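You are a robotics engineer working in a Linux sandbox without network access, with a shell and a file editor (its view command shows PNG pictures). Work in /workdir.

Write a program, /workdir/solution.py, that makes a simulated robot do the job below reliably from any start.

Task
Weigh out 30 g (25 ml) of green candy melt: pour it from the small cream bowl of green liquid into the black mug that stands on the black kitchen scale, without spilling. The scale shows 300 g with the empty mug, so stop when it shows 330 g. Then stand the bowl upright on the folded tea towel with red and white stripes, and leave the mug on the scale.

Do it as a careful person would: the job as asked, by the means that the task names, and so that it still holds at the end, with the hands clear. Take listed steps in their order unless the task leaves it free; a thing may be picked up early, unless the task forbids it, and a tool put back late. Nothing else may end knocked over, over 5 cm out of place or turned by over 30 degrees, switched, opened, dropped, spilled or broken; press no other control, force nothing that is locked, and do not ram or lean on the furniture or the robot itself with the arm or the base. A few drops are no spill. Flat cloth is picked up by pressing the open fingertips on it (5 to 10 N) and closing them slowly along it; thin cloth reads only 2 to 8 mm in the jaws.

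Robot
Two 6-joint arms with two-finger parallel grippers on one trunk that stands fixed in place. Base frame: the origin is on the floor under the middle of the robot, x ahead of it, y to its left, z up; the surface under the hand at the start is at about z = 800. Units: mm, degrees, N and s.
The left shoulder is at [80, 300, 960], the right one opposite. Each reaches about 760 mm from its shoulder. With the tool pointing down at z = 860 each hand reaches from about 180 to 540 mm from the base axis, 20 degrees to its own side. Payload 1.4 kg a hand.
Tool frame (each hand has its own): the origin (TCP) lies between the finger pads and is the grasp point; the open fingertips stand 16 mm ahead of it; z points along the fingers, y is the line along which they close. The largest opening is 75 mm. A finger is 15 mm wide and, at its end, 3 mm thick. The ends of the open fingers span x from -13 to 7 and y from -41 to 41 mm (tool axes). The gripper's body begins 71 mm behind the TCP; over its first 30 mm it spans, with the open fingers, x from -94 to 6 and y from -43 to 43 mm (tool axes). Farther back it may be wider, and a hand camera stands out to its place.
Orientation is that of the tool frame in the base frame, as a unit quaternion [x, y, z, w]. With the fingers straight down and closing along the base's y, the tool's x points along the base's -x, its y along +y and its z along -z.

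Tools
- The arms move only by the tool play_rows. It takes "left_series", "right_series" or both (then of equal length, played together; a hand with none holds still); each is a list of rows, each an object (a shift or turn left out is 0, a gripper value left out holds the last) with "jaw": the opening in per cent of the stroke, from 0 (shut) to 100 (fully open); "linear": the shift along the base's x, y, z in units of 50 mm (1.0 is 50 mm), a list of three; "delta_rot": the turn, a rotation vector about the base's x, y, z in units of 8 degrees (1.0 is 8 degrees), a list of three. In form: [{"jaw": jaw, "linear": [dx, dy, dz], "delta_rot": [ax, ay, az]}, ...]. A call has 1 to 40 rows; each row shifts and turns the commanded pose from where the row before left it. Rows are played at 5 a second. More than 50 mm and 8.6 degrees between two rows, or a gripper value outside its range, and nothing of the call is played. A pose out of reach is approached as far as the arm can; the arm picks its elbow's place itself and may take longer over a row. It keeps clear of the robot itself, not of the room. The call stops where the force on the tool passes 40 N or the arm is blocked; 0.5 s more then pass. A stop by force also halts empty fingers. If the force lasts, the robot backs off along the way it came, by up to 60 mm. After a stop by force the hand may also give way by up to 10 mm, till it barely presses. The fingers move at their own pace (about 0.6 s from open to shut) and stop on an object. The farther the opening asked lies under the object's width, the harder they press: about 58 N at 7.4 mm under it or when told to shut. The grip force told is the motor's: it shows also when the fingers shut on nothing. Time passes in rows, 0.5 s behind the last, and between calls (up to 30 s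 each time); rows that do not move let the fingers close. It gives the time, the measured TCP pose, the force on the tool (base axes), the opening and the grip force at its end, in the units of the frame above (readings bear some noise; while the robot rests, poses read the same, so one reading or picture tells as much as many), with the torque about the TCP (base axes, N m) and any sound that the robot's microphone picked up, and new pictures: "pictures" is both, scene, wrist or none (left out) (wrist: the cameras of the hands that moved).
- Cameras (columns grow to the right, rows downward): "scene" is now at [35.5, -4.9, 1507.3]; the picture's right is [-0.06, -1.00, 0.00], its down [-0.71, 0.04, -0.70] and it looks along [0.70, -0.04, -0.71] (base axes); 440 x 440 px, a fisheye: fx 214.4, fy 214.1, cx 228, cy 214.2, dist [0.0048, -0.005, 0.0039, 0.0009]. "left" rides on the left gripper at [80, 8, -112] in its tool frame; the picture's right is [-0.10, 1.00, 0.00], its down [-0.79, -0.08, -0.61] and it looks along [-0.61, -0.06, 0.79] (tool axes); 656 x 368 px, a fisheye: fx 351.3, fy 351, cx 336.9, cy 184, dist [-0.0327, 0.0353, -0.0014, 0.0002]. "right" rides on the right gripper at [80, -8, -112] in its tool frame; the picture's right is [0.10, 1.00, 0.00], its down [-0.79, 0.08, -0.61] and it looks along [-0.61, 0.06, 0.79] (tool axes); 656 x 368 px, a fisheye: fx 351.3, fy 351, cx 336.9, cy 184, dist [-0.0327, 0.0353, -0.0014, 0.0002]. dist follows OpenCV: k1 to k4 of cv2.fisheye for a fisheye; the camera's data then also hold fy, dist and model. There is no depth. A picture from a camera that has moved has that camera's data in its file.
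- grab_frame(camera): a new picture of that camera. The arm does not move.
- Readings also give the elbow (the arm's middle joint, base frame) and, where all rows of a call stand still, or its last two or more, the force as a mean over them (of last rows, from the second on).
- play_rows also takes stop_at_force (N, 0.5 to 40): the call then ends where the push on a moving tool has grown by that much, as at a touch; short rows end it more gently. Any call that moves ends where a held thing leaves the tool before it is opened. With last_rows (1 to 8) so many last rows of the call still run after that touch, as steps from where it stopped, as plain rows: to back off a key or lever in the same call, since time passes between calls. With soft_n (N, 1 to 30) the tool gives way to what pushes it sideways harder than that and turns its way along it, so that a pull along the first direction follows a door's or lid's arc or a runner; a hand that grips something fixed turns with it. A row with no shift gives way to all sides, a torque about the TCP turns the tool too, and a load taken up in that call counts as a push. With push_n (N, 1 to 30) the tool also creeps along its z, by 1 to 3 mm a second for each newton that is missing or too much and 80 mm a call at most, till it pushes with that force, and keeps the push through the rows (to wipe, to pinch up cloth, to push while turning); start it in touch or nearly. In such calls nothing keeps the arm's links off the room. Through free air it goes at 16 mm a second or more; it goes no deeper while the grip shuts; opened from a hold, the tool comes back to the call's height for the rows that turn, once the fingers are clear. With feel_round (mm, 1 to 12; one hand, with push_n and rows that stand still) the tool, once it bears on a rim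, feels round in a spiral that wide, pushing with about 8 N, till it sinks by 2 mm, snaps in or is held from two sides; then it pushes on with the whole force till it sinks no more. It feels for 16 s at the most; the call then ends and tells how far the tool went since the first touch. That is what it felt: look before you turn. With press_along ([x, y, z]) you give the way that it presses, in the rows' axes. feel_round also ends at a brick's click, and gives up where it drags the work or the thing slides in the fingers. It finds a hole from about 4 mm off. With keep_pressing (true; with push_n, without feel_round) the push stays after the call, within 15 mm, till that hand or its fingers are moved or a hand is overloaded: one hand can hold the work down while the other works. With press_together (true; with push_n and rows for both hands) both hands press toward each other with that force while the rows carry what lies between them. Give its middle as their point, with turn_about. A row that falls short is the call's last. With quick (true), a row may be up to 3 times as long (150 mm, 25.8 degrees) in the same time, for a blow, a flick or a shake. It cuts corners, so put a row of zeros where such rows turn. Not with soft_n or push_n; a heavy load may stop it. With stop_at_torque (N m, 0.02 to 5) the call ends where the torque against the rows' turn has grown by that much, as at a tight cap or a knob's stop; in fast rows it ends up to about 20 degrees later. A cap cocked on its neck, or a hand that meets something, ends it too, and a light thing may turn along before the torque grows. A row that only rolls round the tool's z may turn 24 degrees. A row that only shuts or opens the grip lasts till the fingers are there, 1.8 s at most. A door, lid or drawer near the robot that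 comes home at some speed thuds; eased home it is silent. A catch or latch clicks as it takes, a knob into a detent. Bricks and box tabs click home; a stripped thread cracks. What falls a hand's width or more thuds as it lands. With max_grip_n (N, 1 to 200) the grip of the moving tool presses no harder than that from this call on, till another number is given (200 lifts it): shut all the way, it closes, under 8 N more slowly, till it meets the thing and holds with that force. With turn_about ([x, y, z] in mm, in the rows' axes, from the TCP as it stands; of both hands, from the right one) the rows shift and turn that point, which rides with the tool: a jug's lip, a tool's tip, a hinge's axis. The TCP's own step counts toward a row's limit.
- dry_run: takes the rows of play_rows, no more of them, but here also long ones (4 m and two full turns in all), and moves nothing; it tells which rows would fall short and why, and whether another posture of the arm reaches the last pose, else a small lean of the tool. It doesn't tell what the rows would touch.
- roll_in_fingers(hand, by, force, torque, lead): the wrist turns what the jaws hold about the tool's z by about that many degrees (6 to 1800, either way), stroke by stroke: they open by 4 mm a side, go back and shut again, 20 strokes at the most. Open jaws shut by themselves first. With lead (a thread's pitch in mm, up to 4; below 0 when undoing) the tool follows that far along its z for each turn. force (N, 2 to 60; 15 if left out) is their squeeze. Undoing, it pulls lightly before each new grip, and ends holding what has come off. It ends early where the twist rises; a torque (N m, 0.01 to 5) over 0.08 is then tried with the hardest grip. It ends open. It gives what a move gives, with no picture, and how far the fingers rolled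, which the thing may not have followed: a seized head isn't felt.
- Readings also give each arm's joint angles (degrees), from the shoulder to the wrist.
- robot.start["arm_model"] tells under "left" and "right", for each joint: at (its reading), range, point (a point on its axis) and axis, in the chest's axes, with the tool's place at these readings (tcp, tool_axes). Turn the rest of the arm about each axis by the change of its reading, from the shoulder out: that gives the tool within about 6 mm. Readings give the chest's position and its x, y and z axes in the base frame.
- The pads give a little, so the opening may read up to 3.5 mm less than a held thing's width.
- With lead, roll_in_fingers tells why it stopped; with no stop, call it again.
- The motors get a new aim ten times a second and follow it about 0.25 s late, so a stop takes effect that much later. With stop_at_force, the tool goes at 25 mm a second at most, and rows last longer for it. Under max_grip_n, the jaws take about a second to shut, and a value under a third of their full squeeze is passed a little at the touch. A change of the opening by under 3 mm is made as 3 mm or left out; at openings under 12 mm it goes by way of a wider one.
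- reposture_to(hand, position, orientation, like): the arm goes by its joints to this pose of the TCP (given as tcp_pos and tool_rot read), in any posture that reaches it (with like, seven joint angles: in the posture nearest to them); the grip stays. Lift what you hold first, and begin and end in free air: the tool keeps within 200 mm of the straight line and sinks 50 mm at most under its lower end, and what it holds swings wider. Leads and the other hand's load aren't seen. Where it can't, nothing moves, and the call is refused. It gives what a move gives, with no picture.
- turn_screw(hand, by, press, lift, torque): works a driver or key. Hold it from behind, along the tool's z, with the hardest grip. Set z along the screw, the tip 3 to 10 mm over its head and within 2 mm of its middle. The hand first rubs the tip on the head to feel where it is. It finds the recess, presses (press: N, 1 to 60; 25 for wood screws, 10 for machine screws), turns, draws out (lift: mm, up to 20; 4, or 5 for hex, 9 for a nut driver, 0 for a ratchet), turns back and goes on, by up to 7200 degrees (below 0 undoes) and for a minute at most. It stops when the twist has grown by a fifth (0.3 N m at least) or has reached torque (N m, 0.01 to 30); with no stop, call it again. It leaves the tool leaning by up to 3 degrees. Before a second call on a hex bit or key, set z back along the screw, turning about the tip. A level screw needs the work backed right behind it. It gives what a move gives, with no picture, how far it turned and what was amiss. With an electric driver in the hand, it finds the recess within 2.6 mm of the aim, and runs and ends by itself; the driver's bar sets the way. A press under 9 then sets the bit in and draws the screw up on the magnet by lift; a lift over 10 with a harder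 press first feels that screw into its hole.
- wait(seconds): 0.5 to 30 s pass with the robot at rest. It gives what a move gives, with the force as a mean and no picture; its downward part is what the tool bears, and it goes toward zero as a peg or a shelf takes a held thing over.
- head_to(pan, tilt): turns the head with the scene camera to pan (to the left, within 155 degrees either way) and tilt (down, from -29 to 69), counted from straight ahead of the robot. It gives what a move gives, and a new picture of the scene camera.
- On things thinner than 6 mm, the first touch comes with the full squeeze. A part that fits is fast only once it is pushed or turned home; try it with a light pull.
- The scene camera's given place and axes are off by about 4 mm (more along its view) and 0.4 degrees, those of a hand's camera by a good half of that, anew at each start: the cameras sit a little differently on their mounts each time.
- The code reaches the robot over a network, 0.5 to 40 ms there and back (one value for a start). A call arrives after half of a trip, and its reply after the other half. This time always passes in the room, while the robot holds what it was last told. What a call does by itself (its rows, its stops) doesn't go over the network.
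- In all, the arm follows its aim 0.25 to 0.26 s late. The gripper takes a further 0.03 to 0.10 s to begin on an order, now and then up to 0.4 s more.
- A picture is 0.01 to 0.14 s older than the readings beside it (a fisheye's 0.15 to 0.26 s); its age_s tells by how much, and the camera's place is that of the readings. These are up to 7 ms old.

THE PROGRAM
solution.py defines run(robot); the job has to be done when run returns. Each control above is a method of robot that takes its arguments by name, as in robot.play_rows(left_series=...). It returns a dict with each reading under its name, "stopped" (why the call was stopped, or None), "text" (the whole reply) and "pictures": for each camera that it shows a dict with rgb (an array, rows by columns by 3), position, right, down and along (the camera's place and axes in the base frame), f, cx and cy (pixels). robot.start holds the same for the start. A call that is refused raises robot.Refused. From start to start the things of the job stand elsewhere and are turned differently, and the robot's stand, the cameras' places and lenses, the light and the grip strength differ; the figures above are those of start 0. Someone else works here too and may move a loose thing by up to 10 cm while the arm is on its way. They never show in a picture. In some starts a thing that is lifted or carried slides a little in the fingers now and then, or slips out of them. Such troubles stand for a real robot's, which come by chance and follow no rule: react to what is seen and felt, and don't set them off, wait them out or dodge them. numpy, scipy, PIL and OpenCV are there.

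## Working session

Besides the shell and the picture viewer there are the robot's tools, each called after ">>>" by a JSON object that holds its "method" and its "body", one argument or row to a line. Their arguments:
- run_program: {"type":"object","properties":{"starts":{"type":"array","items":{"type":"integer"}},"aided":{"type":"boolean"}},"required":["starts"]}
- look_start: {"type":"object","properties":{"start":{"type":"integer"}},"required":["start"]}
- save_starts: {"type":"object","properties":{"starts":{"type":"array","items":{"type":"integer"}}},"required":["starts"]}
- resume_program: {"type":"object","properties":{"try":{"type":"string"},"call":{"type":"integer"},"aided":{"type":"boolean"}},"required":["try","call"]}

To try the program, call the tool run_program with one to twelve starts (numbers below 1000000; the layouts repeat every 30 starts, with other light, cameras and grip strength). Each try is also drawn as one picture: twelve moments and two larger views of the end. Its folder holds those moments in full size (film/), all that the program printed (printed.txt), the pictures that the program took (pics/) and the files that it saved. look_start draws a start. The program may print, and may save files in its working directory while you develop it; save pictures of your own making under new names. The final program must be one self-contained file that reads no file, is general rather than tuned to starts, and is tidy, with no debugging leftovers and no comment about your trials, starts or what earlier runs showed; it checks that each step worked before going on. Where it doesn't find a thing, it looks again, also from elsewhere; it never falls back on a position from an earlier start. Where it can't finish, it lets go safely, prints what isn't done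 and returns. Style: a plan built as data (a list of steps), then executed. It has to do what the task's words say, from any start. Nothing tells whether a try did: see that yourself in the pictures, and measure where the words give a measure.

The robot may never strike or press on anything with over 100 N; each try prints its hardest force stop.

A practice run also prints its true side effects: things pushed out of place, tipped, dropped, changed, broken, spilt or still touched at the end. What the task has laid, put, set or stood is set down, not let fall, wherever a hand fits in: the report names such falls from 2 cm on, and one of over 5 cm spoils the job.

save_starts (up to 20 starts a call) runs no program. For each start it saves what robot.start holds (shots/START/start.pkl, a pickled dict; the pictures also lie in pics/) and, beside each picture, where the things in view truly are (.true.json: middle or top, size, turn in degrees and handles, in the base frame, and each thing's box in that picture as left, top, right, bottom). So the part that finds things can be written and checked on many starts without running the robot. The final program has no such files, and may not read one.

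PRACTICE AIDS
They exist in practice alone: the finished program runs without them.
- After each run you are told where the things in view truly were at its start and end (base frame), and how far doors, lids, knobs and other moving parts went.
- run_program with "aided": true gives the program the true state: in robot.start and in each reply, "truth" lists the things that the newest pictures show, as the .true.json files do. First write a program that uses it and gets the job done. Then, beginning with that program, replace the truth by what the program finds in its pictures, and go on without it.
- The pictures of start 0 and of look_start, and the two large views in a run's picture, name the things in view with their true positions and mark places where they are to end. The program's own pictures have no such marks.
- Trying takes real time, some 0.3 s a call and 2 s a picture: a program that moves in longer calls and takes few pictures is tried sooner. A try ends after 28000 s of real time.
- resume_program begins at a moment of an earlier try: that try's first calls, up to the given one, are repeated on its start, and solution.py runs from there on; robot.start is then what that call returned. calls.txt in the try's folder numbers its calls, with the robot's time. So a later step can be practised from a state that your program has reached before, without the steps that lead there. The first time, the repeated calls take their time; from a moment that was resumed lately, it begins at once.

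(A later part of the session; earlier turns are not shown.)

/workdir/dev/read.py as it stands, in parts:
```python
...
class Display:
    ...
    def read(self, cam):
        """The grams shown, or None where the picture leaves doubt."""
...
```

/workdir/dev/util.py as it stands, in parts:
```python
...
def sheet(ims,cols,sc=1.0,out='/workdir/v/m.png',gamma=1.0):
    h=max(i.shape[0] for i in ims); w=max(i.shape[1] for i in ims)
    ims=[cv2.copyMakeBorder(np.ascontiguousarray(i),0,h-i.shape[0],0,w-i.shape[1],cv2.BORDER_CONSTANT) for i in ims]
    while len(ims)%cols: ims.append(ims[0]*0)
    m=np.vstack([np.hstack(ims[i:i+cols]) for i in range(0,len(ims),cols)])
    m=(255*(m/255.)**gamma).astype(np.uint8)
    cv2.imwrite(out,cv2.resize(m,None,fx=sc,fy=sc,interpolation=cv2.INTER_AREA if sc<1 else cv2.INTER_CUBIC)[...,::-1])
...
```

```bash
cd /workdir; cat dev/see.py
```

```text
def sample(img, uv):
    uv = np.asarray(uv, np.float32)
    flat = uv.reshape(-1, uv.shape[-2], 2)
    out = cv2.remap(img, flat[..., 0], flat[..., 1], cv2.INTER_LINEAR, borderMode=cv2.BORDER_REPLICATE)
    return out.reshape(uv.shape[:-1] + img.shape[2:])

def circle(r, z=0.0, n=72):
    a = (np.arange(n) + 0.5) * 2 * np.pi / n
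    return np.stack([r * np.cos(a), r * np.sin(a), np.full(n, z)], 1)

def log_colour(rgb, blur=0.7):
    return np.log(cv2.GaussianBlur(rgb.astype(np.float32), (0, 0), blur) + 12)

def greenness(rgb):
    """Above 0 on green things, below 0 on the rest; the room's colour cast is taken out."""
    c = log_colour(rgb)
    lit = rgb.max(2) > 40
    g = c[..., 1] - c[..., 0]
    g = g - np.median(g[lit]) - 0.3
    yellow = (rgb[..., 0] > 150) & (rgb[..., 1] > 130)
    return np.where(yellow, np.minimum(g, -0.1), g).astype(np.float32)

PROFILE = np.array([[40.5, -1.5], [39.3, -6], [37.85, -11], [35.8, -16], [33.4, -21.5], [30.2, -27], [27.3, -30.5], [22, -34]])

def rim_contour(eye, radius, tube, sign, n=72):
    """Points and normals of a round rim's outer (sign 1) or inner (-1) outline, seen from eye."""
    mid = circle(radius, -tube, n)
    out = circle(1.0, 0.0, n)
    nrm = np.cross(np.cross(UP, out), mid - eye)
    nrm *= -sign / np.linalg.norm(nrm, axis=1)[:, None]
    return mid + tube * nrm, nrm, (out @ eye) / np.hypot(*eye[:2])

def body_contour(eye, profile):
    pts, nrm = [], []
    z = np.linspace(profile[0, 1] - 1, profile[-1, 1] + 0.5, 60)
    r = np.interp(-z, -profile[:, 1], profile[:, 0])
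    slope = np.interp(-z, -profile[:, 1], np.gradient(profile[:, 0], profile[:, 1]))
    c = (r + slope * (eye[2] - z)) / np.hypot(*eye[:2])
    ok = np.abs(c) < 1
    for s in (-1, 1):
        a = math.atan2(eye[1], eye[0]) + s * np.arccos(c[ok])
        pts.append(np.stack([r[ok] * np.cos(a), r[ok] * np.sin(a), z[ok]], 1)[::2])
        nrm.append(np.stack([np.cos(a), np.sin(a), -slope[ok]], 1)[::2])
    nrm = np.vstack(nrm)
    return np.vstack(pts), nrm / np.linalg.norm(nrm, axis=1)[:, None]

def in_picture(cam, T, pts, nrm):
    uv = cam.project(apply(T, pts))
    n = cam.project(apply(T, pts + 0.1 * nrm)) - uv
    h, w = cam.rgb.shape[:2]
    return uv, n / (np.linalg.norm(n, axis=1)[:, None] + 1e-12), ((uv > 2) & (uv < [w - 3, h - 3])).all(1)

def edge_strength(img, uv, n, measure, half):
    h, w = img.shape[:2]
    e = measure(sample(img, uv - half * n), sample(img, uv + half * n))
    return e * ((uv > 1) & (uv < [w - 2, h - 2])).all(-1)

def moved(T, x):
    return pose(T[:3, 3] + x[:3], from_rotvec(x[3] * T[:3, 0] + x[4] * T[:3, 1]) @ T[:3, :3])

def search_outline(cam, img, T, outline, span, depth, keep=4):
    """The likeliest places of an outline within span mm across the view and depth mm along it."""
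    img = cv2.GaussianBlur(img, (0, 0), 1.2)
    away = np.linalg.norm(T[:3, 3] - cam.p)
    mid = cam.project(T[:3, 3])
    s = np.arange(-1, 1.001, 1 / math.ceil(span / away * cam.f[0] / 2.5)) * span / away * cam.f[0]
    grid = np.stack(np.meshgrid(s, s), -1).reshape(-1, 2)
    found = []
    for far in away * np.exp(np.linspace(-1, 1, 2 * math.ceil(depth / away / 0.035) + 1) * depth / away):
        M = pose(cam.p + cam.rays(mid) * far, T[:3, :3])
        score = 0
        for pts, nrm, measure in outline(apply(np.linalg.inv(M), cam.p)):
            if len(pts):
                uv, n, _ = in_picture(cam, M, pts[::2], nrm[::2])
                score = score + np.clip(edge_strength(img, uv + grid[:, None], n, measure, 2.0), -0.2, 0.5).sum(1)
        i = score.argmax()
        found.append((score[i], pose(cam.p + cam.rays(mid + grid[i]) * far, T[:3, :3])))
    return [M for _, M in sorted(found, key=lambda f: -f[0])[:keep]]

def fit_outline(cam, img, T, outline, prior, reaches=(7, 5, 3, 2.5)):
    """Pose of a round thing whose outline lies best on the picture's edges, and the share that does."""
    for reach in reaches:
        s = np.arange(-reach, reach + 0.01, 0.25)
        parts = []
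        for pts, nrm, measure in outline(apply(np.linalg.inv(T), cam.p)):
            if len(pts):
                uv, n, inside = in_picture(cam, T, pts, nrm)
                e = edge_strength(img, uv[:, None] + s[:, None] * n[:, None], n[:, None], measure, 1.0)
                k = (e * np.exp(-0.5 * (s / reach) ** 2)).argmax(1)
                w = np.clip(e[np.arange(len(k)), k] / 0.4, 0, 1) * inside
                parts.append((pts, uv + s[k, None] * n, n, w))
        pts, uv, n, w = (np.concatenate(x) for x in zip(*parts))
        def miss(M):
            return ((cam.project(apply(M, pts)) - uv) * n).sum(1)
        def residual(x):
            M = moved(T, x)
            return np.r_[miss(M) * w, prior(M), x[:3] / 30]
        T = moved(T, least_squares(residual, np.zeros(5), loss="cauchy", f_scale=reach / 4, max_nfev=12).x)
    d = miss(T)
    fit_outline.dbg = (pts, uv, n, w, d, (abs(d) < 1) & (w > 0.3), [len(p[0]) for p in parts])
    return T, float(np.mean(np.minimum(2 * w, 1) * np.exp(-0.5 * d ** 2)))

def any_edge(a, b):
    return 0.8 * np.linalg.norm((a - b)[..., :3], axis=-1)

def bowl_outline(eye):
    p, n, near = rim_contour(eye, BOWL_R - 1.3, 1.3, -1)
    if eye[2] > 0.06 * np.linalg.norm(eye):
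        yield p[near > 0.25], n[near > 0.25], lambda a, b: 0.8 * (b - a)[..., 3] + 0.4 * (a - b)[..., 0]
        p, n, near = rim_contour(eye, BOWL_R - 1.3, 1.3, 1)
        yield p[near < 0.25], n[near < 0.25], lambda a, b: (a - b)[..., 1]
    else:
        yield p[near > 0.35], n[near > 0.35], any_edge
    yield *body_contour(eye, PROFILE), any_edge

def locate(cam, T, outline, span, depth, tilt_sd=3.0):
    img = np.dstack([log_colour(cam.rgb), greenness(cam.rgb)])
    starts = search_outline(cam, img, T, outline, span, depth)
    def prior(M):
        return (M[:3, 2] - T[:3, 2]) * 57.3 / tilt_sd
    best = max((fit_outline(cam, img, M, outline, prior) + (fit_outline.dbg,) for M in starts), key=lambda f: f[1])
    fit_outline.dbg = best[2]
    return best[:2]

FINGER = np.array([[-44.5, 0, -40.5], [-6.5, 0, 14.4], [6.8, 0, 14], [6.8, 2.5, 13.1], [6.8, 7.2, -13.4], [6.8, 21.1, -46.5]])

def finger_outline(width):
    """Points along both fingers' outline as the hand's camera sees it, and the outline's way there."""
    pts, ways = [], []
    for s in (-1, 1):
        corners = FINGER * [1, s, 1] + [0, s * width / 2, 0]
        for a, b, n in zip(corners, corners[1:], (12, 3, 1, 8, 9)):
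            pts.append(a + (np.arange(n)[:, None] + 0.5) / n * (b - a))
            ways.append(np.tile(unit(b - a), (n, 1)))
    return np.vstack(pts), np.vstack(ways)

def camera_shift(views):
    """How far a hand's camera sits off its given place, from views (camera in the tool frame, opening)."""
    best, seen = np.zeros(3), []
    for cam, width in views:
        pts, ways = finger_outline(width)
        t = cam.project(pts + 0.1 * ways) - cam.project(pts)
        seen.append((cam, pts, np.c_[t[:, 1], -t[:, 0]] / np.linalg.norm(t, axis=1)[:, None]))
    for step, count, blur, half in ((0.8, 9, 1.3, 2.0), (0.25, 5, 0.7, 1.0)):
        g = np.arange(-count, count + 1) * step
        grid = best + np.stack(np.meshgrid(g, g, 1.4 * g), -1).reshape(-1, 3)
        score = -0.0004 * (grid ** 2).sum(1)
        for cam, pts, n in seen:
            img = np.sqrt(cv2.GaussianBlur(cam.rgb.astype(np.float32), (0, 0), blur))
            uv = cam.project(pts - grid[:, None])
            e = np.linalg.norm(sample(img, uv + half * n) - sample(img, uv - half * n), axis=-1)
            score += np.sqrt(e).mean(1)
        best = grid[score.argmax()]
    return best

def green_opening(cam, img, T):
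    """How well the green lies in the bowl's opening and not on its near wall."""
    eye = unit(apply(np.linalg.inv(T), cam.p))
    def green(rings, near):
        pts = np.vstack([circle(r, z, 36) for r, z in rings])
        return sample(img[..., 3], cam.project(apply(T, pts[pts[:, :2] @ eye[:2] > near])))
    limit = np.median(green(PROFILE[3:6], 15)) + 0.35
    inside = np.mean(green([(8, 0), (16, 0), (24, 0)], -99) > limit)
    return 1.5 * max(eye[2], 0) * (inside - 0.4) - 0.4 * np.mean(green(PROFILE[1:3], 20) > limit)

def locate_held(cam, H, span=10.0, swing=20.0):
    """Pose of the pinched bowl in the tool frame, searched round H; cam is in that frame too."""
    img = np.dstack([log_colour(cam.rgb), greenness(cam.rgb)])
    soft = cv2.GaussianBlur(img, (0, 0), 1.2)
    side = -np.sign(H[1, 3])
    def wall(M):
        return M[1, 3] + side * 38.4 + 9.0 * M[1, 2] + side * 2.5
    s = np.arange(-span, span + 0.1, 1.25)
    grid = np.stack(np.meshgrid(s, [-1.0, 0.0, 1.0], s), -1).reshape(-1, 3)
    found = []
    for a, b in itertools.product(np.arange(-swing, swing + 0.1, 4), (-5, 0, 5)):
        M = pose(H[:3, 3], turn([0, 1, 0], a) @ turn(np.cross([0, 1, 0], H[:3, 2]), b) @ H[:3, :3])
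        M[1, 3] -= wall(M)
        score = 0
        for pts, nrm, measure in bowl_outline(apply(np.linalg.inv(M), cam.p)):
            if len(pts):
                n = in_picture(cam, M, pts[::2], nrm[::2])[1]
                uv = cam.project(apply(M, pts[::2]) + grid[:, None])
                score = score + np.clip(edge_strength(soft, uv, n, measure, 2.0), -0.2, 0.4).sum(1) / len(n)
        found.append((score.max(), shifted(M, grid[score.argmax()])))
    def prior(M):
        return np.r_[wall(M) / 0.7, (M[:3, 2] - H[:3, 2]) * 57.3 / 10]
    starts = sorted(found, key=lambda f: -f[0] - green_opening(cam, img, f[1]))[:8]
    best = max((fit_outline(cam, img, M, bowl_outline, prior, (5, 3, 2.5)) + (fit_outline.dbg,) for _, M in starts),
               key=lambda f: f[1] + green_opening(cam, img, f[0]) - 0.02 * (prior(f[0]) ** 2).sum())
    fit_outline.dbg = best[2]
    return best[:2]
```

```bash
cd /workdir; cat dev/plan.py dev/read.py
```

```text
HAND_BALLS = np.array([[88, 0, -123, 20], [50, 0, -124, 12], [-3, 18, 5, 10], [-3, -18, 5, 10],
                       [-18, 22, -35, 22], [-18, -22, -35, 22], [-20, 25, -86, 30], [-20, -25, -86, 30],
                       [-66, 25, -86, 32], [-66, -25, -86, 32], [-44, 0, -135, 42], [-44, 0, -185, 45]], float)
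SEED = np.array([0.0, 30.0, 90.0, 20.0, 90.0, 0.0])

def heading(a, b):
    return math.degrees(math.atan2(b[1] - a[1], b[0] - a[0]))

def level(p, yaw):
    return pose(p, turn(UP, yaw))

def along(yaw):
    return turn(UP, yaw)[:, 0]

def balls(kin, q):
    """Balls (x, y, z, radius) that cover a hand and its arm."""
    p, R, pts, _ = kin.chain(q)
    s = np.linspace(0, 1, 5)[:, None]
    links = np.vstack([pts[1] + s * (pts[2] - pts[1]), pts[2] + s * (pts[3] - pts[2])])
    return np.vstack([np.c_[HAND_BALLS[:, :3] @ R.T + p, HAND_BALLS[:, 3]], np.c_[links, np.full(10, 48.0)]])

def room(b, posts):
    """Least gap between balls and upright posts (x, y, top, radius)."""
    posts = np.asarray(posts, float)[:, None]
    side = np.hypot(b[:, 0] - posts[..., 0], b[:, 1] - posts[..., 1]) - posts[..., 3]
    over = b[:, 2] - posts[..., 2]
    d = np.where((side > 0) & (over > 0), np.hypot(side, over), np.maximum(side, over))
    return float((d - b[:, 3]).min())

def apart(a, b):
    return float((np.linalg.norm(a[:, None, :3] - b[:, :3], axis=2) - a[:, None, 3] - b[:, 3]).min())

def joint_room(kin, q):
    return float(min((q - kin.lo).min(), (kin.hi - q).min(), q[2] - 18))

def trace(kin, poses, q=None, stride=35):
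    """Joint angles along straight lines through the poses, or None where they leave the arm's reach."""
    q, out = SEED if q is None else q, []
    for A, B in zip([poses[0]] + list(poses), poses):
        d, a = gap(A, B)
        n = max(1, math.ceil(max(d / stride, a / 12)))
        for i in range(1, n + 1):
            T = blend(A, B, i / n)
            q, e = kin.ik(T[:3, 3], T[:3, :3], q, 25)
            if e > 0.5 or joint_room(kin, q) < 5:
                return None
            out.append(q)
    return out

def tipped(lip, yaw, side, tilt):
    """Bowl pose with the rim's point across from the fingers at lip."""
    return level(lip, yaw) @ pose(R=turn([1, 0, 0], side * tilt)) @ pose([0, side * BOWL_R, 0])

def lip_height(tilt):
    """How far the lip has to be over the mug's rim for the bowl's belly to clear it."""
    return 14 + 39 * (1 - math.sin(math.radians(tilt)))

def pour_pose(mug, yaw, side, tilt):
    return tipped(mug + UP * lip_height(tilt) + side * 6 * along(yaw + 90), yaw, side, tilt)

def approach(B, side, lean, aim):
    """Tool poses from free air down to the pinch on the bowl B: high, look, hover, grasp."""
    G = B @ grip_in_bowl(side, lean)
    nod = max(0, lean - 44)
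    def raised(back, rise, nod):
        return pose(G[:3, 3] - back * along(aim) + rise * UP, turn(along(aim + 90), nod) @ G[:3, :3])
    return raised(90 + 2.5 * nod, 150, nod), raised(68 + 2.5 * nod, 52, nod), raised(13, 27, 0), G

def plan_grasp(kin, bowl, posts, swings=(20, 30, 40), sag=8):
    """Ways to pinch the rim on the arm's outer side, cheapest first: (cost, lean, yaw)."""
    aim = heading(kin.point[0], bowl)
    side = 1 if kin.point[0, 1] > 0 else -1
    found = []
    for swing, lean in itertools.product(swings, range(38, 63, 2)):
        yaw = aim + side * swing
        poses = approach(level(bowl, yaw), side, lean, aim)
        end = trace(kin, [shifted(poses[-1], sag * UP)])
        if end is None or end[0][2] > 48 and lean > 38:
            continue
        path = trace(kin, [shifted(T, sag * UP) for T in poses])
        if path:
            free = min(room(balls(kin, q) - [0, 0, sag, 0], posts) for q in path)
            if free > 8:
                cost = 0.4 * lean + 0.6 * max(0, lean - 54) + 0.8 * max(0, 38 - end[0][2]) + 0.3 * max(0, 45 - free)
                found.append((cost + 0.05 * abs(swing - 30), lean, yaw))
    return sorted(found)

def plan_pour(kin, grip, side, mug):
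    """The heading of the bowl at which the arm tips it most freely, or None."""
    aim = heading(kin.point[0], mug)
    found = []
    for swing in range(-40, 61, 10):
        yaw = aim + side * swing
        poses = [shifted(pour_pose(mug, yaw, side, 0), 35 * UP)] + [pour_pose(mug, yaw, side, t) for t in (0, 30, 60)]
        path = trace(kin, [B @ grip for B in poses])
        if path:
            tight = min(min(joint_room(kin, q), 150 - q[2] + 20) for q in path)
            found.append((max(0, 30 - tight) + 0.1 * abs(swing - 10), yaw))
    return min(found)[1] if found else None

def plan_set_down(kin, grip, side, spot, posts):
    """The heading of the bowl at which the arm can stand it on the spot, or None."""
    aim = heading(kin.point[0], spot)
    found = []
    for swing in range(-30, 61, 10):
        yaw = aim + side * swing
        G = level(spot + UP * BOWL_H, yaw) @ grip
        path = trace(kin, [shifted(G, 130 * UP), shifted(G, -10 * UP)])
        if path:
            free = min(room(balls(kin, q), posts) for q in path)
            tight = min(joint_room(kin, q) for q in path)
            if free > 15:
                found.append((max(0, 25 - tight) + 0.5 * max(0, 60 - free) + 0.1 * abs(swing - 20), yaw))
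    return min(found)[1] if found else None

def free_view(uv):
    """How far pixels of a hand's camera lie from the picture's edge and the open fingers."""
    u, v = uv[:, 0], uv[:, 1]
    edge = np.minimum(np.minimum(u, 655 - u), v)
    return np.minimum(edge, np.maximum(135 - v, np.minimum(np.minimum(u - 250, 410 - u), 280 - v)))

def plan_view(arm, sights, dists, slopes, nod, others, posts, weight=0):
    """Joint angles at which this hand's camera has the sights in free view, best first."""
    kin, middle, found = arm.kin, sights.mean(0), []
    outer = 1 if kin.point[0, 1] > 0 else -1
    for bearing, dist, slope in itertools.product(range(70, 181, 10), dists, slopes):
        yaw = outer * bearing + 180
        right = along(yaw + 90)
        eye = middle - dist * turn(right, slope) @ along(yaw)
        look = turn(right, slope - nod) @ along(yaw)
        T = pose(eye, np.array([right, np.cross(look, right), look]).T) @ np.linalg.inv(arm.mount)
        path = trace(kin, [T]) if free_view(arm.camera_at(T).project(sights)).min() > 8 else None
        if path is None:
            continue
        b = balls(kin, path[0])
        free = min(room(b, posts), min(apart(b, o) for o in others) - 10)
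        if free > 30 and min(apart(np.c_[np.linspace(eye, middle, 8)[:5], np.full(5, 20)], o) for o in others) > 0:
            cost = (0.1 * dist / math.sin(math.radians(slope)) ** weight + 0.4 * max(0, 55 - free) + 0.5 * max(0, 20 - joint_room(kin, path[0]))
                    + 0.3 * max(0, -10 - path[0][1]) + 0.02 * abs(bearing - 130))
            found.append((cost, len(found), path[0], free, bearing, dist, slope))
    return sorted(found)

GLYPHS = """
....--..... .....-..... ....--..... ....--..... ........... ...------.. ....---.... ..-------.. ....--..... ....--..... ............
..+####+... ...+###.... .-+####+-.. .-+####+-.. .....+##+.. .+#######+. ..-#####-.. -########+- .-+#####-.. ..+####+-.. ............
.+######+.. .+#####.... -########-. -########-. ....+###+.. -########+. .-#######+. -#########. -########+. .########.. ............
-##+..+##-. -######.... +##+..+##+. +##+..+##+. ...-####+.. -##+....... .###-.-##+. .--...-##+. -##+..-##+. -##+..+##+. ............
+##-..-##+. -+-.+##.... -+-...-##+. -+-...-##+. ...#####+.. -##-....... -##-....... ......+##-. +##-...##+. +##....###. .-+###++##-.
+##....##+. ....+##.... ......-##+. ......+##-. ..+#+-##+.. -##++++-... +##-....... .....+##-.. -##-..-##+. +##....+##. -#########+.
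+##....###. ....###.... .....-###-. ...-++##-.. .-##..+#+.. -#######+-. +#######+.. ....-###... .-##++##+.. +##-..-###- +##+-.-###-.
+##....###. ....###.... ....-###+.. ...+###+... .##-..+#+.. +###++###+. +####+###+. ....+##-... .-######-.. +###--+###- ###-...+##-.
+##....###. ....###.... ...+###+... ...-++##+.. +#+...+#+.. .--...-###- +##-..-###. ...-##+.... -###+-+##-. .+########. ###....-##-.
+##....##+. ....###.... ..+##+-.... ......+##+. ##+--+###-. .......+##- +##....###- ...###-.... +##-...###- ..----+###. ###....-##-.
+##-..-##+. ....###.... .+##+...... ---....###- ##########+ .......+##- +##....+##. ..-###..... ##+....+##- .......##+. ###....+##-.
-##+..+##-. ....###.... -##+....... ###...-###. -++++####+- +#+-..-###. -##+...##+. ..-##+..... +##....###- -++...-##-. +##-..-###-.
.###++##+.. -+++###+++. ####++++++. +###++###-. .....-##+.. +###++###+. .###++###-. ..+##+..... -##+-+###+. -###++###.. -###++####-.
.-######-.. +#########- ##########- .+######+.. .....-##+.. .+######+.. .-######+.. ..+##+..... .+######+.. .+######-.. .-########-.
...-++-.... .---------. ----------. ..--++-.... ......--... ..---+-.... ...--+-.... ..---...... ..-+++-.... ..--++-.... ...--..-##-.
........... ........... ........... ........... ........... ........... ........... ........... ........... ........... .--....+##-.
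........... ........... ........... ........... ........... ........... ........... ........... ........... ........... -###+-+##+..
........... ........... ........... ........... ........... ........... ........... ........... ........... ........... .+######+-..
"""
FACE = (144, 68)


def ink(glyph, left):
    """A glyph as it lies on the display's face, which is drawn at 2 px a mm with 5 mm of border."""
    cells = np.float32([[".-+#".index(c) / 3 for c in row.split()[glyph]] for row in GLYPHS.strip().splitlines()])
    return cv2.warpAffine(cells, np.float32([[2, 0, 2 * left + 0.5], [0, 2, 14.5]]), FACE)


def contrast(img):
    detail = img - cv2.GaussianBlur(img, (0, 0), 6)
    return detail / np.sqrt(cv2.GaussianBlur(detail * detail, (0, 0), 9) + 1e-6)


class Display:
    """Finds the scale's display in a hand's picture and reads its three digits."""

    def __init__(self, frame):
        self.frame, self.warp = frame, None
        self.blank = np.full(FACE[::-1], 0.15, np.float32)
        self.blank[10:58, 10:134] = 1
        self.blank -= ink(10, 49.75)
        self.digits = np.array([[ink(d, 10 + 11.2 * k) for d in range(10)] for k in range(3)])
        self.typical = cv2.GaussianBlur(self.blank - self.digits[0, 3] - self.digits[1:].mean(1).sum(0), (0, 0), 1.5)

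    def pixels(self, cam, warp, size):
        uv = np.stack([*np.meshgrid(np.arange(size[0]), np.arange(size[1])), np.ones(size[::-1])], -1) @ warp.T
        return cam.project(apply(self.frame, np.stack([-uv[..., 1], -uv[..., 0], 0 * uv[..., 0]], -1)))

    def find(self, cam, grey):
        wide = np.array([[1.0, 0, -120], [0, 1.0, -100]])
        top = np.log(cv2.GaussianBlur(sample(grey, self.pixels(cam, wide, (240, 200))), (0, 0), 0.8) + 10)
        found = []
        for size, angle in itertools.product((0.88, 0.94, 1.0, 1.07, 1.14), range(-12, 13, 4)):
            M = cv2.getRotationMatrix2D((72, 34), angle, size / 2) + [[0, 0, -36], [0, 0, -17]]
            look = cv2.warpAffine(self.typical, M, (72, 34), borderMode=cv2.BORDER_REPLICATE)
            _, score, _, at = cv2.minMaxLoc(cv2.matchTemplate(top, look, cv2.TM_CCOEFF_NORMED))
            found.append((score, M + np.c_[np.zeros((2, 2)), at + wide[:, 2]]))
        return max(found, key=lambda f: f[0])[1]

    def settle(self, cam, grey, warp):
        face = cv2.GaussianBlur(sample(grey, self.pixels(cam, warp, FACE)), (0, 0), 1.0)
        try:
            score, step = cv2.findTransformECC(contrast(self.typical), contrast(face), np.eye(2, 3, dtype=np.float32),
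                                               cv2.MOTION_AFFINE, (3, 25, 1e-3), None, 3)
        except cv2.error:
            return warp, 0.0
        return warp @ np.vstack([step, [0, 0, 1]]), score

    def read(self, cam):
        """The grams shown, or None where the picture leaves doubt."""
        grey = cam.rgb.astype(np.float32).mean(2)
        score = 0.0
        if self.warp is not None:
            warp, score = self.settle(cam, grey, self.warp)
        if score < 0.75:
            warp, score = self.settle(cam, grey, self.settle(cam, grey, self.find(cam, grey))[0])
        self.dbg = (score,)
        if score < 0.6:
            return None
        self.warp = warp
        uv = self.pixels(cam, warp, FACE)
        face = sample(grey, uv)
        J = np.c_[uv[34, 50] - uv[34, 49], uv[35, 49] - uv[34, 49]]
        offsets = np.stack(np.meshgrid(np.arange(-7, 8), np.arange(-7, 8)), -1) @ J.T
        tries = []
        for blur in (0.7, 1.05, 1.5):
            kernel = np.exp(-0.5 * (offsets ** 2).sum(-1) / blur ** 2).astype(np.float32)
            kernel /= kernel.sum()
            seen = cv2.GaussianBlur(face, (0, 0), 0.8)
            parts = [d.mean(0) for d in self.digits]
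            fits = [None] * 3
            for k in (0, 2, 1, 2):
                x = round(20 + 22.4 * k)
                rest = self.blank - sum(parts[j] for j in range(3) if j != k)
                fits[k] = np.array([self.match(seen, rest - d, kernel, x) for d in self.digits[k]])
                parts[k] = self.digits[k, fits[k].argmax()]
            tries.append(np.array(fits))
        fits = max(tries, key=lambda f: f.max(1).sum())
        second, best = np.sort(fits)[:, -2:].T
        self.dbg = (score, best.min(), ((1 - best) / (1 - second)).max(), int(fits.argmax(1) @ [100, 10, 1]))
        if best.min() < 0.6 or ((1 - best) / (1 - second)).max() > 0.9:
            return None
        return int(fits.argmax(1) @ [100, 10, 1])

    @staticmethod
    def match(seen, drawn, kernel, x):
        look = cv2.filter2D(drawn[5:55, x - 8:x + 30], -1, kernel)[8:-9, 8:-9]
        return cv2.matchTemplate(seen[12:47, x - 2:x + 23], look, cv2.TM_CCOEFF_NORMED).max()
```

```bash
cd /workdir; cat dev/e8.py dev/util.py
```

```text
import pickle
np.set_printoptions(precision=1, suppress=True, linewidth=160)
import builtins
def print(*a):
    with open('log.txt','a') as f: builtins.print(*a,file=f)
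def run(robot):
    b = Bot(robot)
    T = {t["name"]: t for t in robot.start["truth"]}
    bowl = np.array(T["small bowl"]["centre"]); bowl[2] = 839
    mug = np.array(T["mug"]["centre"]); mug[2] = 913
    towel = np.array(T["folded tea towel"]["centre"]); towel[2] = 817
    disp = mug + [-104, 18, -95]
    posts = [[*mug, 39], [mug[0], mug[1] - 55, 900, 20], [mug[0] + 295, mug[1] - 20, 950, 38]]
    def show(a, tgt, tag):
        P = a.pose
        print(tag, b.n, "err", P[:3, 3] - tgt[:3, 3], "lag", (a.q_aim - a.q).round(1), "q4 %.0f" % a.q[2], "F", b.last[a.hand + "_force"], b.last[a.hand + "_width"], b.last["stopped"] or "")
    def tr(name="small bowl"):
        return [list(v for k, v in t.items() if k in ("centre", "yaw", "tilt")) for t in b.last["truth"] if t["name"] == name]
    park = {}
    for h, a in b.arm.items():
        p = a.pose[:3, 3]
        a.line(pose([p[0], p[1], 925], tool_frame(0, 10 if p[0] > 450 else 0, 0)))
        a.line(pose([p[0], p[1], 985], tool_frame(0, 25 if p[0] > 450 else 5, 0)))
        park[h] = pose([300, 400 * np.sign(p[1]), 1000], tool_frame(15 * np.sign(p[1]), 15, 0))
        a.swing(park[h]); a.seat_camera()
    b.call("head_to", pan=0, tilt=50)
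    cost, lean, yaw, h = sorted((o + (h,)) for h, a in b.arm.items() for o in plan_grasp(a.kin, bowl, posts))[0]
    a = b.arm[h]; v = b.arm["left" if h == "right" else "right"]; side = 1 if h == "left" else -1
    aim = heading(a.kin.point[0], bowl)
    print(h, side, lean, tr())
    B = level(bowl + 8 * UP, yaw)
    high, look, hover, G = approach(B, side, lean, aim)
    a.swing(high)
    a.line(look)
    def see(B, span, tag):
        N, s = locate(a.look(), B, bowl_outline, span, span)
        g = grip_in_bowl(side, lean)
        rel = np.linalg.inv(N @ g) @ a.pose
        print(tag, b.n, "bowl", N[:3, 3] - bowl, "tilt", N[:2, 2] * 57.3, "score %.2f" % s, "off", N[:3, :3].T @ (a.pose[:3, 3] - (N @ g)[:3, 3]), rotvec(rel[:3, :3]))
        return N
    B = see(B, 30, "look")
    def relean(B, margin):
        for l in range(lean, 63):
            p = trace(a.kin, [shifted(B @ grip_in_bowl(side, l), margin * along(aim))], a.q)
            if p and p[0][2] > 34: break
        print("lean", l); return l
    lean = relean(B, 6)
    g = grip_in_bowl(side, lean)
    t = approach(B, side, lean, aim)[2]
    a.nudge(t, jaws=45); show(a, t, "hover")
    B = see(B, 14, "hover")
    lean = relean(B, 3); g = grip_in_bowl(side, lean)
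    t = shifted(B @ g, 3 * UP)
    a.nudge(t, 25); show(a, t, "down")
    for i in range(7):
        B = see(B, 8, "trim")
        e = (B @ g)[:3, 3] - a.pose[:3, 3]
        l = B[:3, :3].T @ e
        if abs(l[1]) < 1.3 and abs(l[2]) < 1.7 and abs(l[0]) < 5: break
        if abs(l[0] + 0.7 * l[2]) > 4.5:
            a.nudge(B @ g, 15); show(a, B @ g, "nudge")
        else:
            a.trim(e, B[:3, 0])
    before = a.pose
    a.play([a.aim] * 9, jaws=[38, 31, 24, 17, 10, 0, 0, 0, 0]); show(a, B @ g, "shut")
    H = np.linalg.inv(before) @ B
    def held(H, tag):
        cam = a.look(); img = np.dstack([log_colour(cam.rgb), greenness(cam.rgb)]); M0 = a.pose @ H
        M, s = fit_outline(cam, img, M0, bowl_outline, lambda M: (M[:3, 2] - M0[:3, 2]) * 57.3 / 2, (9, 7, 5, 3, 2.5))
        N = np.linalg.inv(a.pose) @ M
        print(tag, b.n, "score %.2f" % s, "in tool", N[:3, 3], N[:3, 2] * 57.3, "world", apply(M, [0, 0, -19.5]), M[:2, 2] * 57.3, tr())
        return N
    print("before", H[:3, 3], H[:3, 2] * 57.3)
    held(H, "held")
    z0 = a.pose[2, 3]; p0 = a.pose[:3, 3]
    a.line(a.fk(a.q_aim + [0, -4.5, -0.5, -1, 0, 0]), 40); print("rise", a.pose[:3, 3] - p0, rotvec(a.pose[:3, :3] @ before[:3, :3].T))
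    while a.pose[2, 3] < z0 + 20:
        a.line(a.fk(a.q_aim + [0, -1.5, 0, 0, 0, 0]), 40); print("rise", a.pose[:3, 3] - p0)
    held(H, "lift"); g = np.linalg.inv(H); B = a.pose @ H
    a.line(level(B[:3, 3] * [1, 1, 0] + 1010 * UP - 65 * along(aim), yaw) @ g, 60)
    py = plan_pour(a.kin, g, side, mug)
    others = [balls(a.kin, trace(a.kin, [pour_pose(mug, py, side, x) @ g])[0]) for x in (0, 50)]
    ring = circle(BOWL_R, n=8)
    v2 = plan_view(v, disp + 0.9 * ring, (190, 210, 230, 260, 290), (35, 45, 55, 65), 17, others, posts, 1)
    print(v2[:1])
    v.swing(v.fk(v2[0][2]), v2[0][2])
    t = shifted(pour_pose(mug, py, side, 0), 30 * UP) @ g
    a.line(t, 80); show(a, t, "over")
    t = shifted(pour_pose(mug, py, side, 5), 10 * UP) @ g
    a.line(t, 40); show(a, t, "over")
    v.look(); held(H, "over")
    D = Display(pose(disp)); bias = np.zeros(3)
    def tip(tilt, spin=8):
        t = shifted(pour_pose(mug, py, side, tilt), 10 * UP) @ g
        a.line(shifted(t, bias), 40, spin)
        return t[:3, 3] - a.pose[:3, 3]
    bias = tip(7); bias = bias + 0.7 * tip(9)
    def watch(tag, n, dt=0.2):
        out = []; t0 = time.process_time(); c0 = b.last["clock"]
        for k in range(n):
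            cam = v.camera_at(v.pose); cam.rgb = robot.grab_frame(camera=v.hand)["pictures"][v.hand]["rgb"]
            out.append(D.read(cam)); time.sleep(dt)
        b.call("wait", seconds=0.5); b.call("grab_frame", camera="scene")
        print(tag, "t %.1f-%.1f" % (c0, b.last["clock"] - 1), "tilt %.1f" % math.degrees(math.acos((a.pose @ H)[2, 2])), tr(), [x and x - 300 for x in out])
    for tilt, spin, n, dt in PROG:
        tip(tilt, spin); watch(tilt, n, dt)
    b.call("grab_frame", camera="scene")
    held(H, "poured"); print(tr("mug"))
    a.line(shifted(pour_pose(mug, py, side, 0), 30 * UP) @ g, 60, 15)
    v.look()
    v.swing(park[v.hand])
    sy = plan_set_down(a.kin, g, side, towel, posts)
    a.line(level(towel * [1, 1, 0] + 995 * UP, sy) @ g, 80)
    for z in (40, 15, 8, 1, -6, -13):
        t = level(towel + (BOWL_H + z) * UP, sy) @ g
        a.line(t, 50 if z == 40 else 15); show(a, t, "set %d" % z); b.call("grab_frame", camera="scene"); print(tr())
    a.look()
    a.play([a.aim] * 6, jaws=[15, 25, 35, 45, 45, 45])
    a.line(shifted(a.aim, 100 * UP), 50, pictures="both"); print(tr())

PROG = [(18, 8, 2, .2), (26, 8, 30, .4), (12, 25, 14, .2), (30, 12, 10, .2), (12, 25, 14, .2), (29, 12, 20, .4), (24, 25, 14, .2), (37, 15, 5, .2), (15, 25, 14, .2)]
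import pickle, json, glob, sys
exec(open('/workdir/dev/base.py').read())
np.set_printoptions(precision=2, suppress=True, linewidth=170)
def shot(s): return pickle.load(open(f'/workdir/shots/{s}/start.pkl','rb'))
def truth(s):
    t={}
    for c in ['scene','left','right']:
        for x in json.load(open(f'/workdir/shots/{s}/pics/000_{c}.true.json'))['things']: t[x['name']]=x
    return t
def loadpic(f):
    d=json.load(open(f.replace('.png','.json'))); d['rgb']=cv2.imread(f)[...,::-1].copy(); return d
def rep(run,n): return pickle.load(open(f'/workdir/runs/{run}/rep{n:03d}.pkl','rb'))
def wrist(r):
    return [p for k,p in r['pictures'].items() if k!='scene'][0]
def sheet(ims,cols,sc=1.0,out='/workdir/v/m.png',gamma=1.0):
    h=max(i.shape[0] for i in ims); w=max(i.shape[1] for i in ims)
    ims=[cv2.copyMakeBorder(np.ascontiguousarray(i),0,h-i.shape[0],0,w-i.shape[1],cv2.BORDER_CONSTANT) for i in ims]
    while len(ims)%cols: ims.append(ims[0]*0)
    m=np.vstack([np.hstack(ims[i:i+cols]) for i in range(0,len(ims),cols)])
    m=(255*(m/255.)**gamma).astype(np.uint8)
    cv2.imwrite(out,cv2.resize(m,None,fx=sc,fy=sc,interpolation=cv2.INTER_AREA if sc<1 else cv2.INTER_CUBIC)[...,::-1])
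exec(open('/workdir/dev/arm.py').read())
exec(open('/workdir/dev/see.py').read())
def draw_fit(cam,T,half=(110,80),z=3):
    pts,uv,n,w,d,good,_=fit_outline.dbg
    c=cam.project(T[:3,3]-15*T[:3,2])
    M=np.array([[z,0,z*(half[0]-c[0])],[0,z,z*(half[1]-c[1])]])
    im=cv2.warpAffine(cam.rgb,M,(2*half[0]*z,2*half[1]*z),flags=cv2.INTER_CUBIC)
    for p,g in zip(cam.project(apply(T,pts)),good):
        x=M@[p[0],p[1],1]; cv2.circle(im,(int(round(x[0])),int(round(x[1]))),1,(0,255,255) if g else (255,0,255),-1)
    return im
import os
if os.path.exists('/workdir/v/m.png'): os.remove('/workdir/v/m.png')
exec(open('/workdir/dev/plan.py').read())
class Fake:
    def __init__(s,st): s.start=st
def world(s):
    T=truth(s); bowl=np.array(T['small bowl']['centre']); bowl[2]=839; mug=np.array(T['mug']['centre']); mug[2]=913
    towel=np.array(T['folded tea towel']['centre']); towel[2]=817
    posts=[[*mug,39],[mug[0],mug[1]-55,900,20],[mug[0]+295,mug[1]-20,950,38],[mug[0]+456,mug[1]+283,990,38]]
    return bowl,mug,towel,mug+[-104,18,-95],posts
exec(open('/workdir/dev/read.py').read())
```

```bash
cd /workdir; ls runs; ls runs/013_start2 runs/013_start2/film | head -80; cat runs/013_start2/log.txt; cat runs/013_start2/printed.txt | tail -20
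```

```text
003_start0
004_start0
005_start0
005_start12
005_start2
005_start20
006_start1
007_start1
007_start14
008_start1
009_start1
010_start1
011_start1
012_start1
012_start12
012_start2
012_start20
013_start12
013_start2
runs/013_start2:
calls.txt
film
film.png
log.txt
pics
printed.txt
rep007.pkl
rep011.pkl
rep014.pkl
rep017.pkl
rep020.pkl
rep023.pkl
rep026.pkl
rep029.pkl
rep032.pkl
rep038.pkl
rep040.pkl
rep045.pkl
rep048.pkl
rep051.pkl
rep054.pkl
rep057.pkl
rep060.pkl
rep063.pkl
rep066.pkl
rep069.pkl
rep070.pkl
rep072.pkl
rep075.pkl
rep079.pkl
rep081.pkl
rep083.pkl
rep085.pkl
rep087.pkl
rep089.pkl
rep091.pkl
rep093.pkl
solution.py

runs/013_start2/film:
00_0s.png
01_24s.png
02_42s.png
03_67s.png
04_87s.png
05_96s.png
06_110s.png
07_124s.png
08_142s.png
09_165s.png
10_171s.png
11_180s.png
right -1 38 [[[650.0, -77.0, 820.0], 27.0, 0]]
look 11 bowl [-6.4  1.9  1.4] tilt [0.7 0.8] score 0.68 off [-51.6 -37.2  64.9] [-1.2 -1.   0.1]
lean 38
hover 12 err [0.  0.3 1. ] lag [ 0.2  0.9 -0.6  0.2  0.4  0.5] q4 67 F [-6.2, -2.6, -0.5] 33.8 
hover 14 bowl [-5.1  1.6  1.8] tilt [0.6 1.5] score 0.63 off [-12.9  -6.8  26.9] [-0.5  0.1  0.5]
lean 38
down 15 err [ 0.9 -0.4 -0.6] lag [ 0.1  0.7 -0.5 -0.4  0.2 -0.1] q4 63 F [-7.2, -2.3, 0.0] 33.8 
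trim 17 bowl [-10.4  -2.    3.6] tilt [0.8 1.8] score 0.49 off [5.6 4.2 0.6] [-0.1 -0.4  0. ]
nudge 18 err [ 0.5 -0.6 -4.4] lag [-0.2 -1.4  0.7 -0.6 -0.5 -0.1] q4 65 F [6.8, 1.9, -0.6] 33.8 
trim 20 bowl [-13.8   0.8   5.3] tilt [0.4 0.4] score 0.50 off [ 4.3 -2.6 -5.1] [ 1.5  0.3 -0.9]
trim 23 bowl [-4.6 -1.2  2.8] tilt [0.2 0.9] score 0.47 off [ 1.5 -0.6  1.7] [ 0.4 -1.4 -0.3]
trim 26 bowl [-4.7 -0.3  2.7] tilt [0.2 0.6] score 0.48 off [-0.4 -0.7  1.5] [ 0.3 -1.  -0.4]
shut 27 err [-1.4 -0.3  2.2] lag [-0.1 -0.8  0.1 -0.  -0.  -0. ] q4 66 F [4.4, 1.9, 0.2] 4.0 
before [ 5.3 37.4 12. ] [-34.7  15.8 -42.8]
held 29 score 0.51 in tool [ 6.4 35.4 10.5] [-33.7  14.8 -43.9] world [642.4 -78.6 822.9] [-1.1 -0.3] [[[648.0, -78.0, 820.0], 31.0, 2]]
rise [ 2.4 -0.5 30.3] [ 0.5 -2.   0.4]
lift 32 score 0.50 in tool [ 6.4 36.2 12.6] [-32.8  17.1 -43.8] world [647.3 -78.7 852.7] [-3.7  1.7] [[[650.0, -78.0, 850.0], 31.0, 3]]
[(50.99263128268605, 4, array([71.1, 29.6, 85. , 31.2, 90.6,  6.5]), 41.842463508656266, 110, 260, 35)]
over 35 err [-0.2 -1.9 -5.4] lag [-0.4 -1.   0.2 -0.3 -1.6 -0.4] q4 122 F [4.3, -0.5, -0.6] 2.8 
over 36 err [-4.1  0.1 -5.3] lag [-0.1 -0.8  0.2 -1.3 -0.6  0.2] q4 126 F [1.1, -1.5, 0.4] 2.8 
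over 40 score 0.52 in tool [ 8.  35.7 14.6] [-33.7  17.5 -42.9] world [ 344.4 -317.2  947.3] [1.5 6.8] [[[348.0, -317.0, 947.0], 27.0, 6]]
18 t 69.3-70.0 tilt 18.3 [[[351.0, -320.0, 952.0], 27.0, 19]] [0, 0]
26 t 73.1-88.1 tilt 26.2 [[[352.0, -320.0, 955.0], 25.0, 27]] [1, 3, 5, 6, 8, 9, 10, 11, 11, 12, 13, 13, 14, 14, 15, 15, 15, 16, 16, 16, 17, 17, 17, 18, 18, 18, 18, 19, 19, 19]
12 t 90.7-95.0 tilt 12.7 [[[353.0, -317.0, 959.0], 27.0, 14]] [21, 20, 15, 15, 15, 15, 15, 15, 15, 15, 15, 15, 15, 15]
30 t 98.9-102.0 tilt 30.0 [[[353.0, -321.0, 955.0], 24.0, 31]] [21, 22, 22, 22, 23, 23, 23, 24, 24, 25]
12 t 104.8-109.0 tilt 12.7 [[[354.0, -318.0, 957.0], 27.0, 13]] [23, 23, 20, 19, 19, 19, 19, 19, 19, 19, 19, 19, 19, 19]
29 t 112.8-123.0 tilt 29.0 [[[353.0, -320.0, 955.0], 25.0, 30]] [23, 23, 23, 27, 28, 28, 28, 28, 29, 29, 29, 25, 20, 20, 25, 25, 25, 25, 26, 20]
24 t 125.0-129.4 tilt 24.4 [[[353.0, -319.0, 955.0], 26.0, 25]] [26, 26, 26, 26, 26, 26, 22, 20, 20, 20, 20, 20, 20, 20]
37 t 132.4-134.0 tilt 37.0 [[[353.0, -320.0, 958.0], 23.0, 38]] [27, 31, 32, 33, 33]
15 t 137.0-141.3 tilt 15.4 [[[355.0, -318.0, 958.0], 26.0, 16]] [38, 34, 33, 33, 28, 27, 27, 27, 27, 27, 27, 27, 27, 27]
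poured 72 score 0.42 in tool [ 9.8 34.6  7.7] [-31.5  17.3 -44.6] world [ 345.6 -320.9  963.8] [-1.4 16.8] [[[355.0, -318.0, 958.0], 26.0, 16]]
[[[353.0, -268.0, 865.0], -90.0, 0]]
set 40 78 err [-2.6 -3.6 -1.1] lag [-0.2  0.2  0.3 -1.7 -0.8  0.2] q4 123 F [-0.3, -0.6, 0.8] 1.8 
[[[300.0, 50.0, 863.0], 66.0, 4]]
set 15 80 err [-2.1 -3.7 -1.2] lag [-0.2  0.2  0.3 -1.7 -0.7  0.2] q4 126 F [0.6, -0.1, 1.8] 1.8 
[[[300.0, 50.0, 837.0], 66.0, 4]]
set 8 82 err [-0.5 -1.   4.1] lag [-0.3  0.7  0.4 -1.3 -0.7  0.1] q4 126 F [0.3, -0.1, 2.6] 1.8 
[[[302.0, 53.0, 837.0], 67.0, 3]]
set 1 84 err [0.9 1.7 9.1] lag [-0.1  1.2  0.5 -0.9 -0.2  0.1] q4 127 F [-0.1, -0.4, 4.1] 2.0 
[[[304.0, 56.0, 836.0], 67.0, 1]]
set -6 86 err [ 2.8  4.7 14.9] lag [-0.   1.7  0.9 -0.8  0.3  0. ] q4 127 F [-2.1, -2.1, 7.6] 2.0 
[[[306.0, 60.0, 837.0], 67.0, 2]]
set -13 88 err [ 5.6  9.1 21.1] lag [-0.1  2.1  1.2 -0.2  0.6 -0.2] q4 127 F [-1.2, -2.4, 9.2] 2.0 
[[[308.0, 64.0, 837.0], 68.0, 2]]
[[[310.0, 61.0, 836.0], 61.0, 0]]
```

View /workdir/start0/pics/000_scene.png

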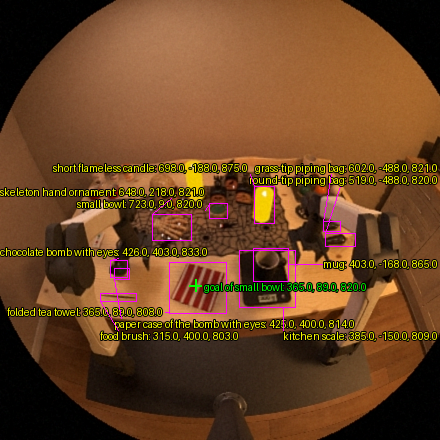

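```bash
cd /workdir; ls runs/013_start2/pics | grep png | tr '\n' ' ' | cut -c1-3000; echo; sed -n 38,60p runs/013_start2/calls.txt | cut -c1-150; tail -30 runs/013_start2/printed.txt
```

```text
000_left.png 000_right.png 000_scene.png 008_scene.png 013_right.png 017_right.png 020_right.png 024_right.png 027_right.png 031_right.png 034_right.png 038_right.png 047_left.png 049_right.png 054_left.png 055_left.png 057_scene.png 059_left.png 060_left.png 061_left.png 062_left.png 063_left.png 064_left.png 065_left.png 067_left.png 068_left.png 069_left.png 070_left.png 071_left.png 072_left.png 073_left.png 074_left.png 075_left.png 076_left.png 077_left.png 079_left.png 080_left.png 081_left.png 082_left.png 083_left.png 084_left.png 085_left.png 086_left.png 087_left.png 088_left.png 089_left.png 091_left.png 093_scene.png 095_left.png 096_left.png 097_left.png 098_left.png 099_left.png 100_left.png 101_left.png 102_left.png 103_left.png 104_left.png 105_left.png 106_left.png 107_left.png 109_left.png 111_scene.png 113_left.png 114_left.png 115_left.png 116_left.png 117_left.png 118_left.png 119_left.png 120_left.png 122_left.png 123_left.png 125_scene.png 127_left.png 128_left.png 129_left.png 130_left.png 131_left.png 132_left.png 133_left.png 134_left.png 135_left.png 136_left.png 137_left.png 138_left.png 139_left.png 140_left.png 143_scene.png 145_left.png 146_left.png 147_left.png 148_left.png 149_left.png 150_left.png 151_left.png 153_left.png 154_left.png 155_left.png 156_left.png 157_left.png 158_left.png 159_left.png 160_left.png 161_left.png 162_left.png 163_left.png 164_left.png 166_left.png 168_scene.png 170_left.png 171_left.png 172_left.png 173_left.png 174_left.png 175_left.png 176_left.png 177_left.png 178_left.png 179_left.png 180_left.png 181_left.png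 182_left.png 183_left.png 185_scene.png 187_left.png 188_left.png 189_left.png 190_left.png 191_left.png 193_scene.png 195_left.png 196_left.png 197_left.png 198_left.png 199_left.png 200_left.png 201_left.png 202_left.png 203_left.png 204_left.png 205_left.png 206_left.png 207_left.png 208_left.png 211_scene.png 212_scene.png 214_right.png 217_left.png 223_scene.png 225_scene.png 227_scene.png 229_scene.png 231_scene.png 233_scene.png 235_right.png 237_right.png 237_scene.png 

38 64.0 s grab_frame
39 65.0 s wait
40 65.0 s grab_frame
41 66.0 s play_rows
42 67.0 s play_rows
43 69.3 s play_rows
44 69.3 s grab_frame
45 69.7 s grab_frame
46 71.0 s wait
47 71.0 s grab_frame
48 73.1 s play_rows
49 73.2 s grab_frame
50 73.7 s grab_frame
51 74.2 s grab_frame
52 74.7 s grab_frame
53 75.2 s grab_frame
54 75.7 s grab_frame
55 76.2 s grab_frame
56 76.7 s grab_frame
57 77.2 s grab_frame
58 77.7 s grab_frame
59 78.2 s grab_frame
60 78.7 s grab_frame
```

```bash
cd /workdir; cat > /tmp/a.py <<'E'
exec(open('/workdir/dev/util.py').read())
ims=[cv2.imread(f'runs/013_start2/pics/{n:03d}_left.png')[...,::-1] for n in (55,85,100,157,158,217)]
sheet(ims,2,1.2,gamma=0.6)
E
python3 /tmp/a.py
```

```text
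(no output)
```

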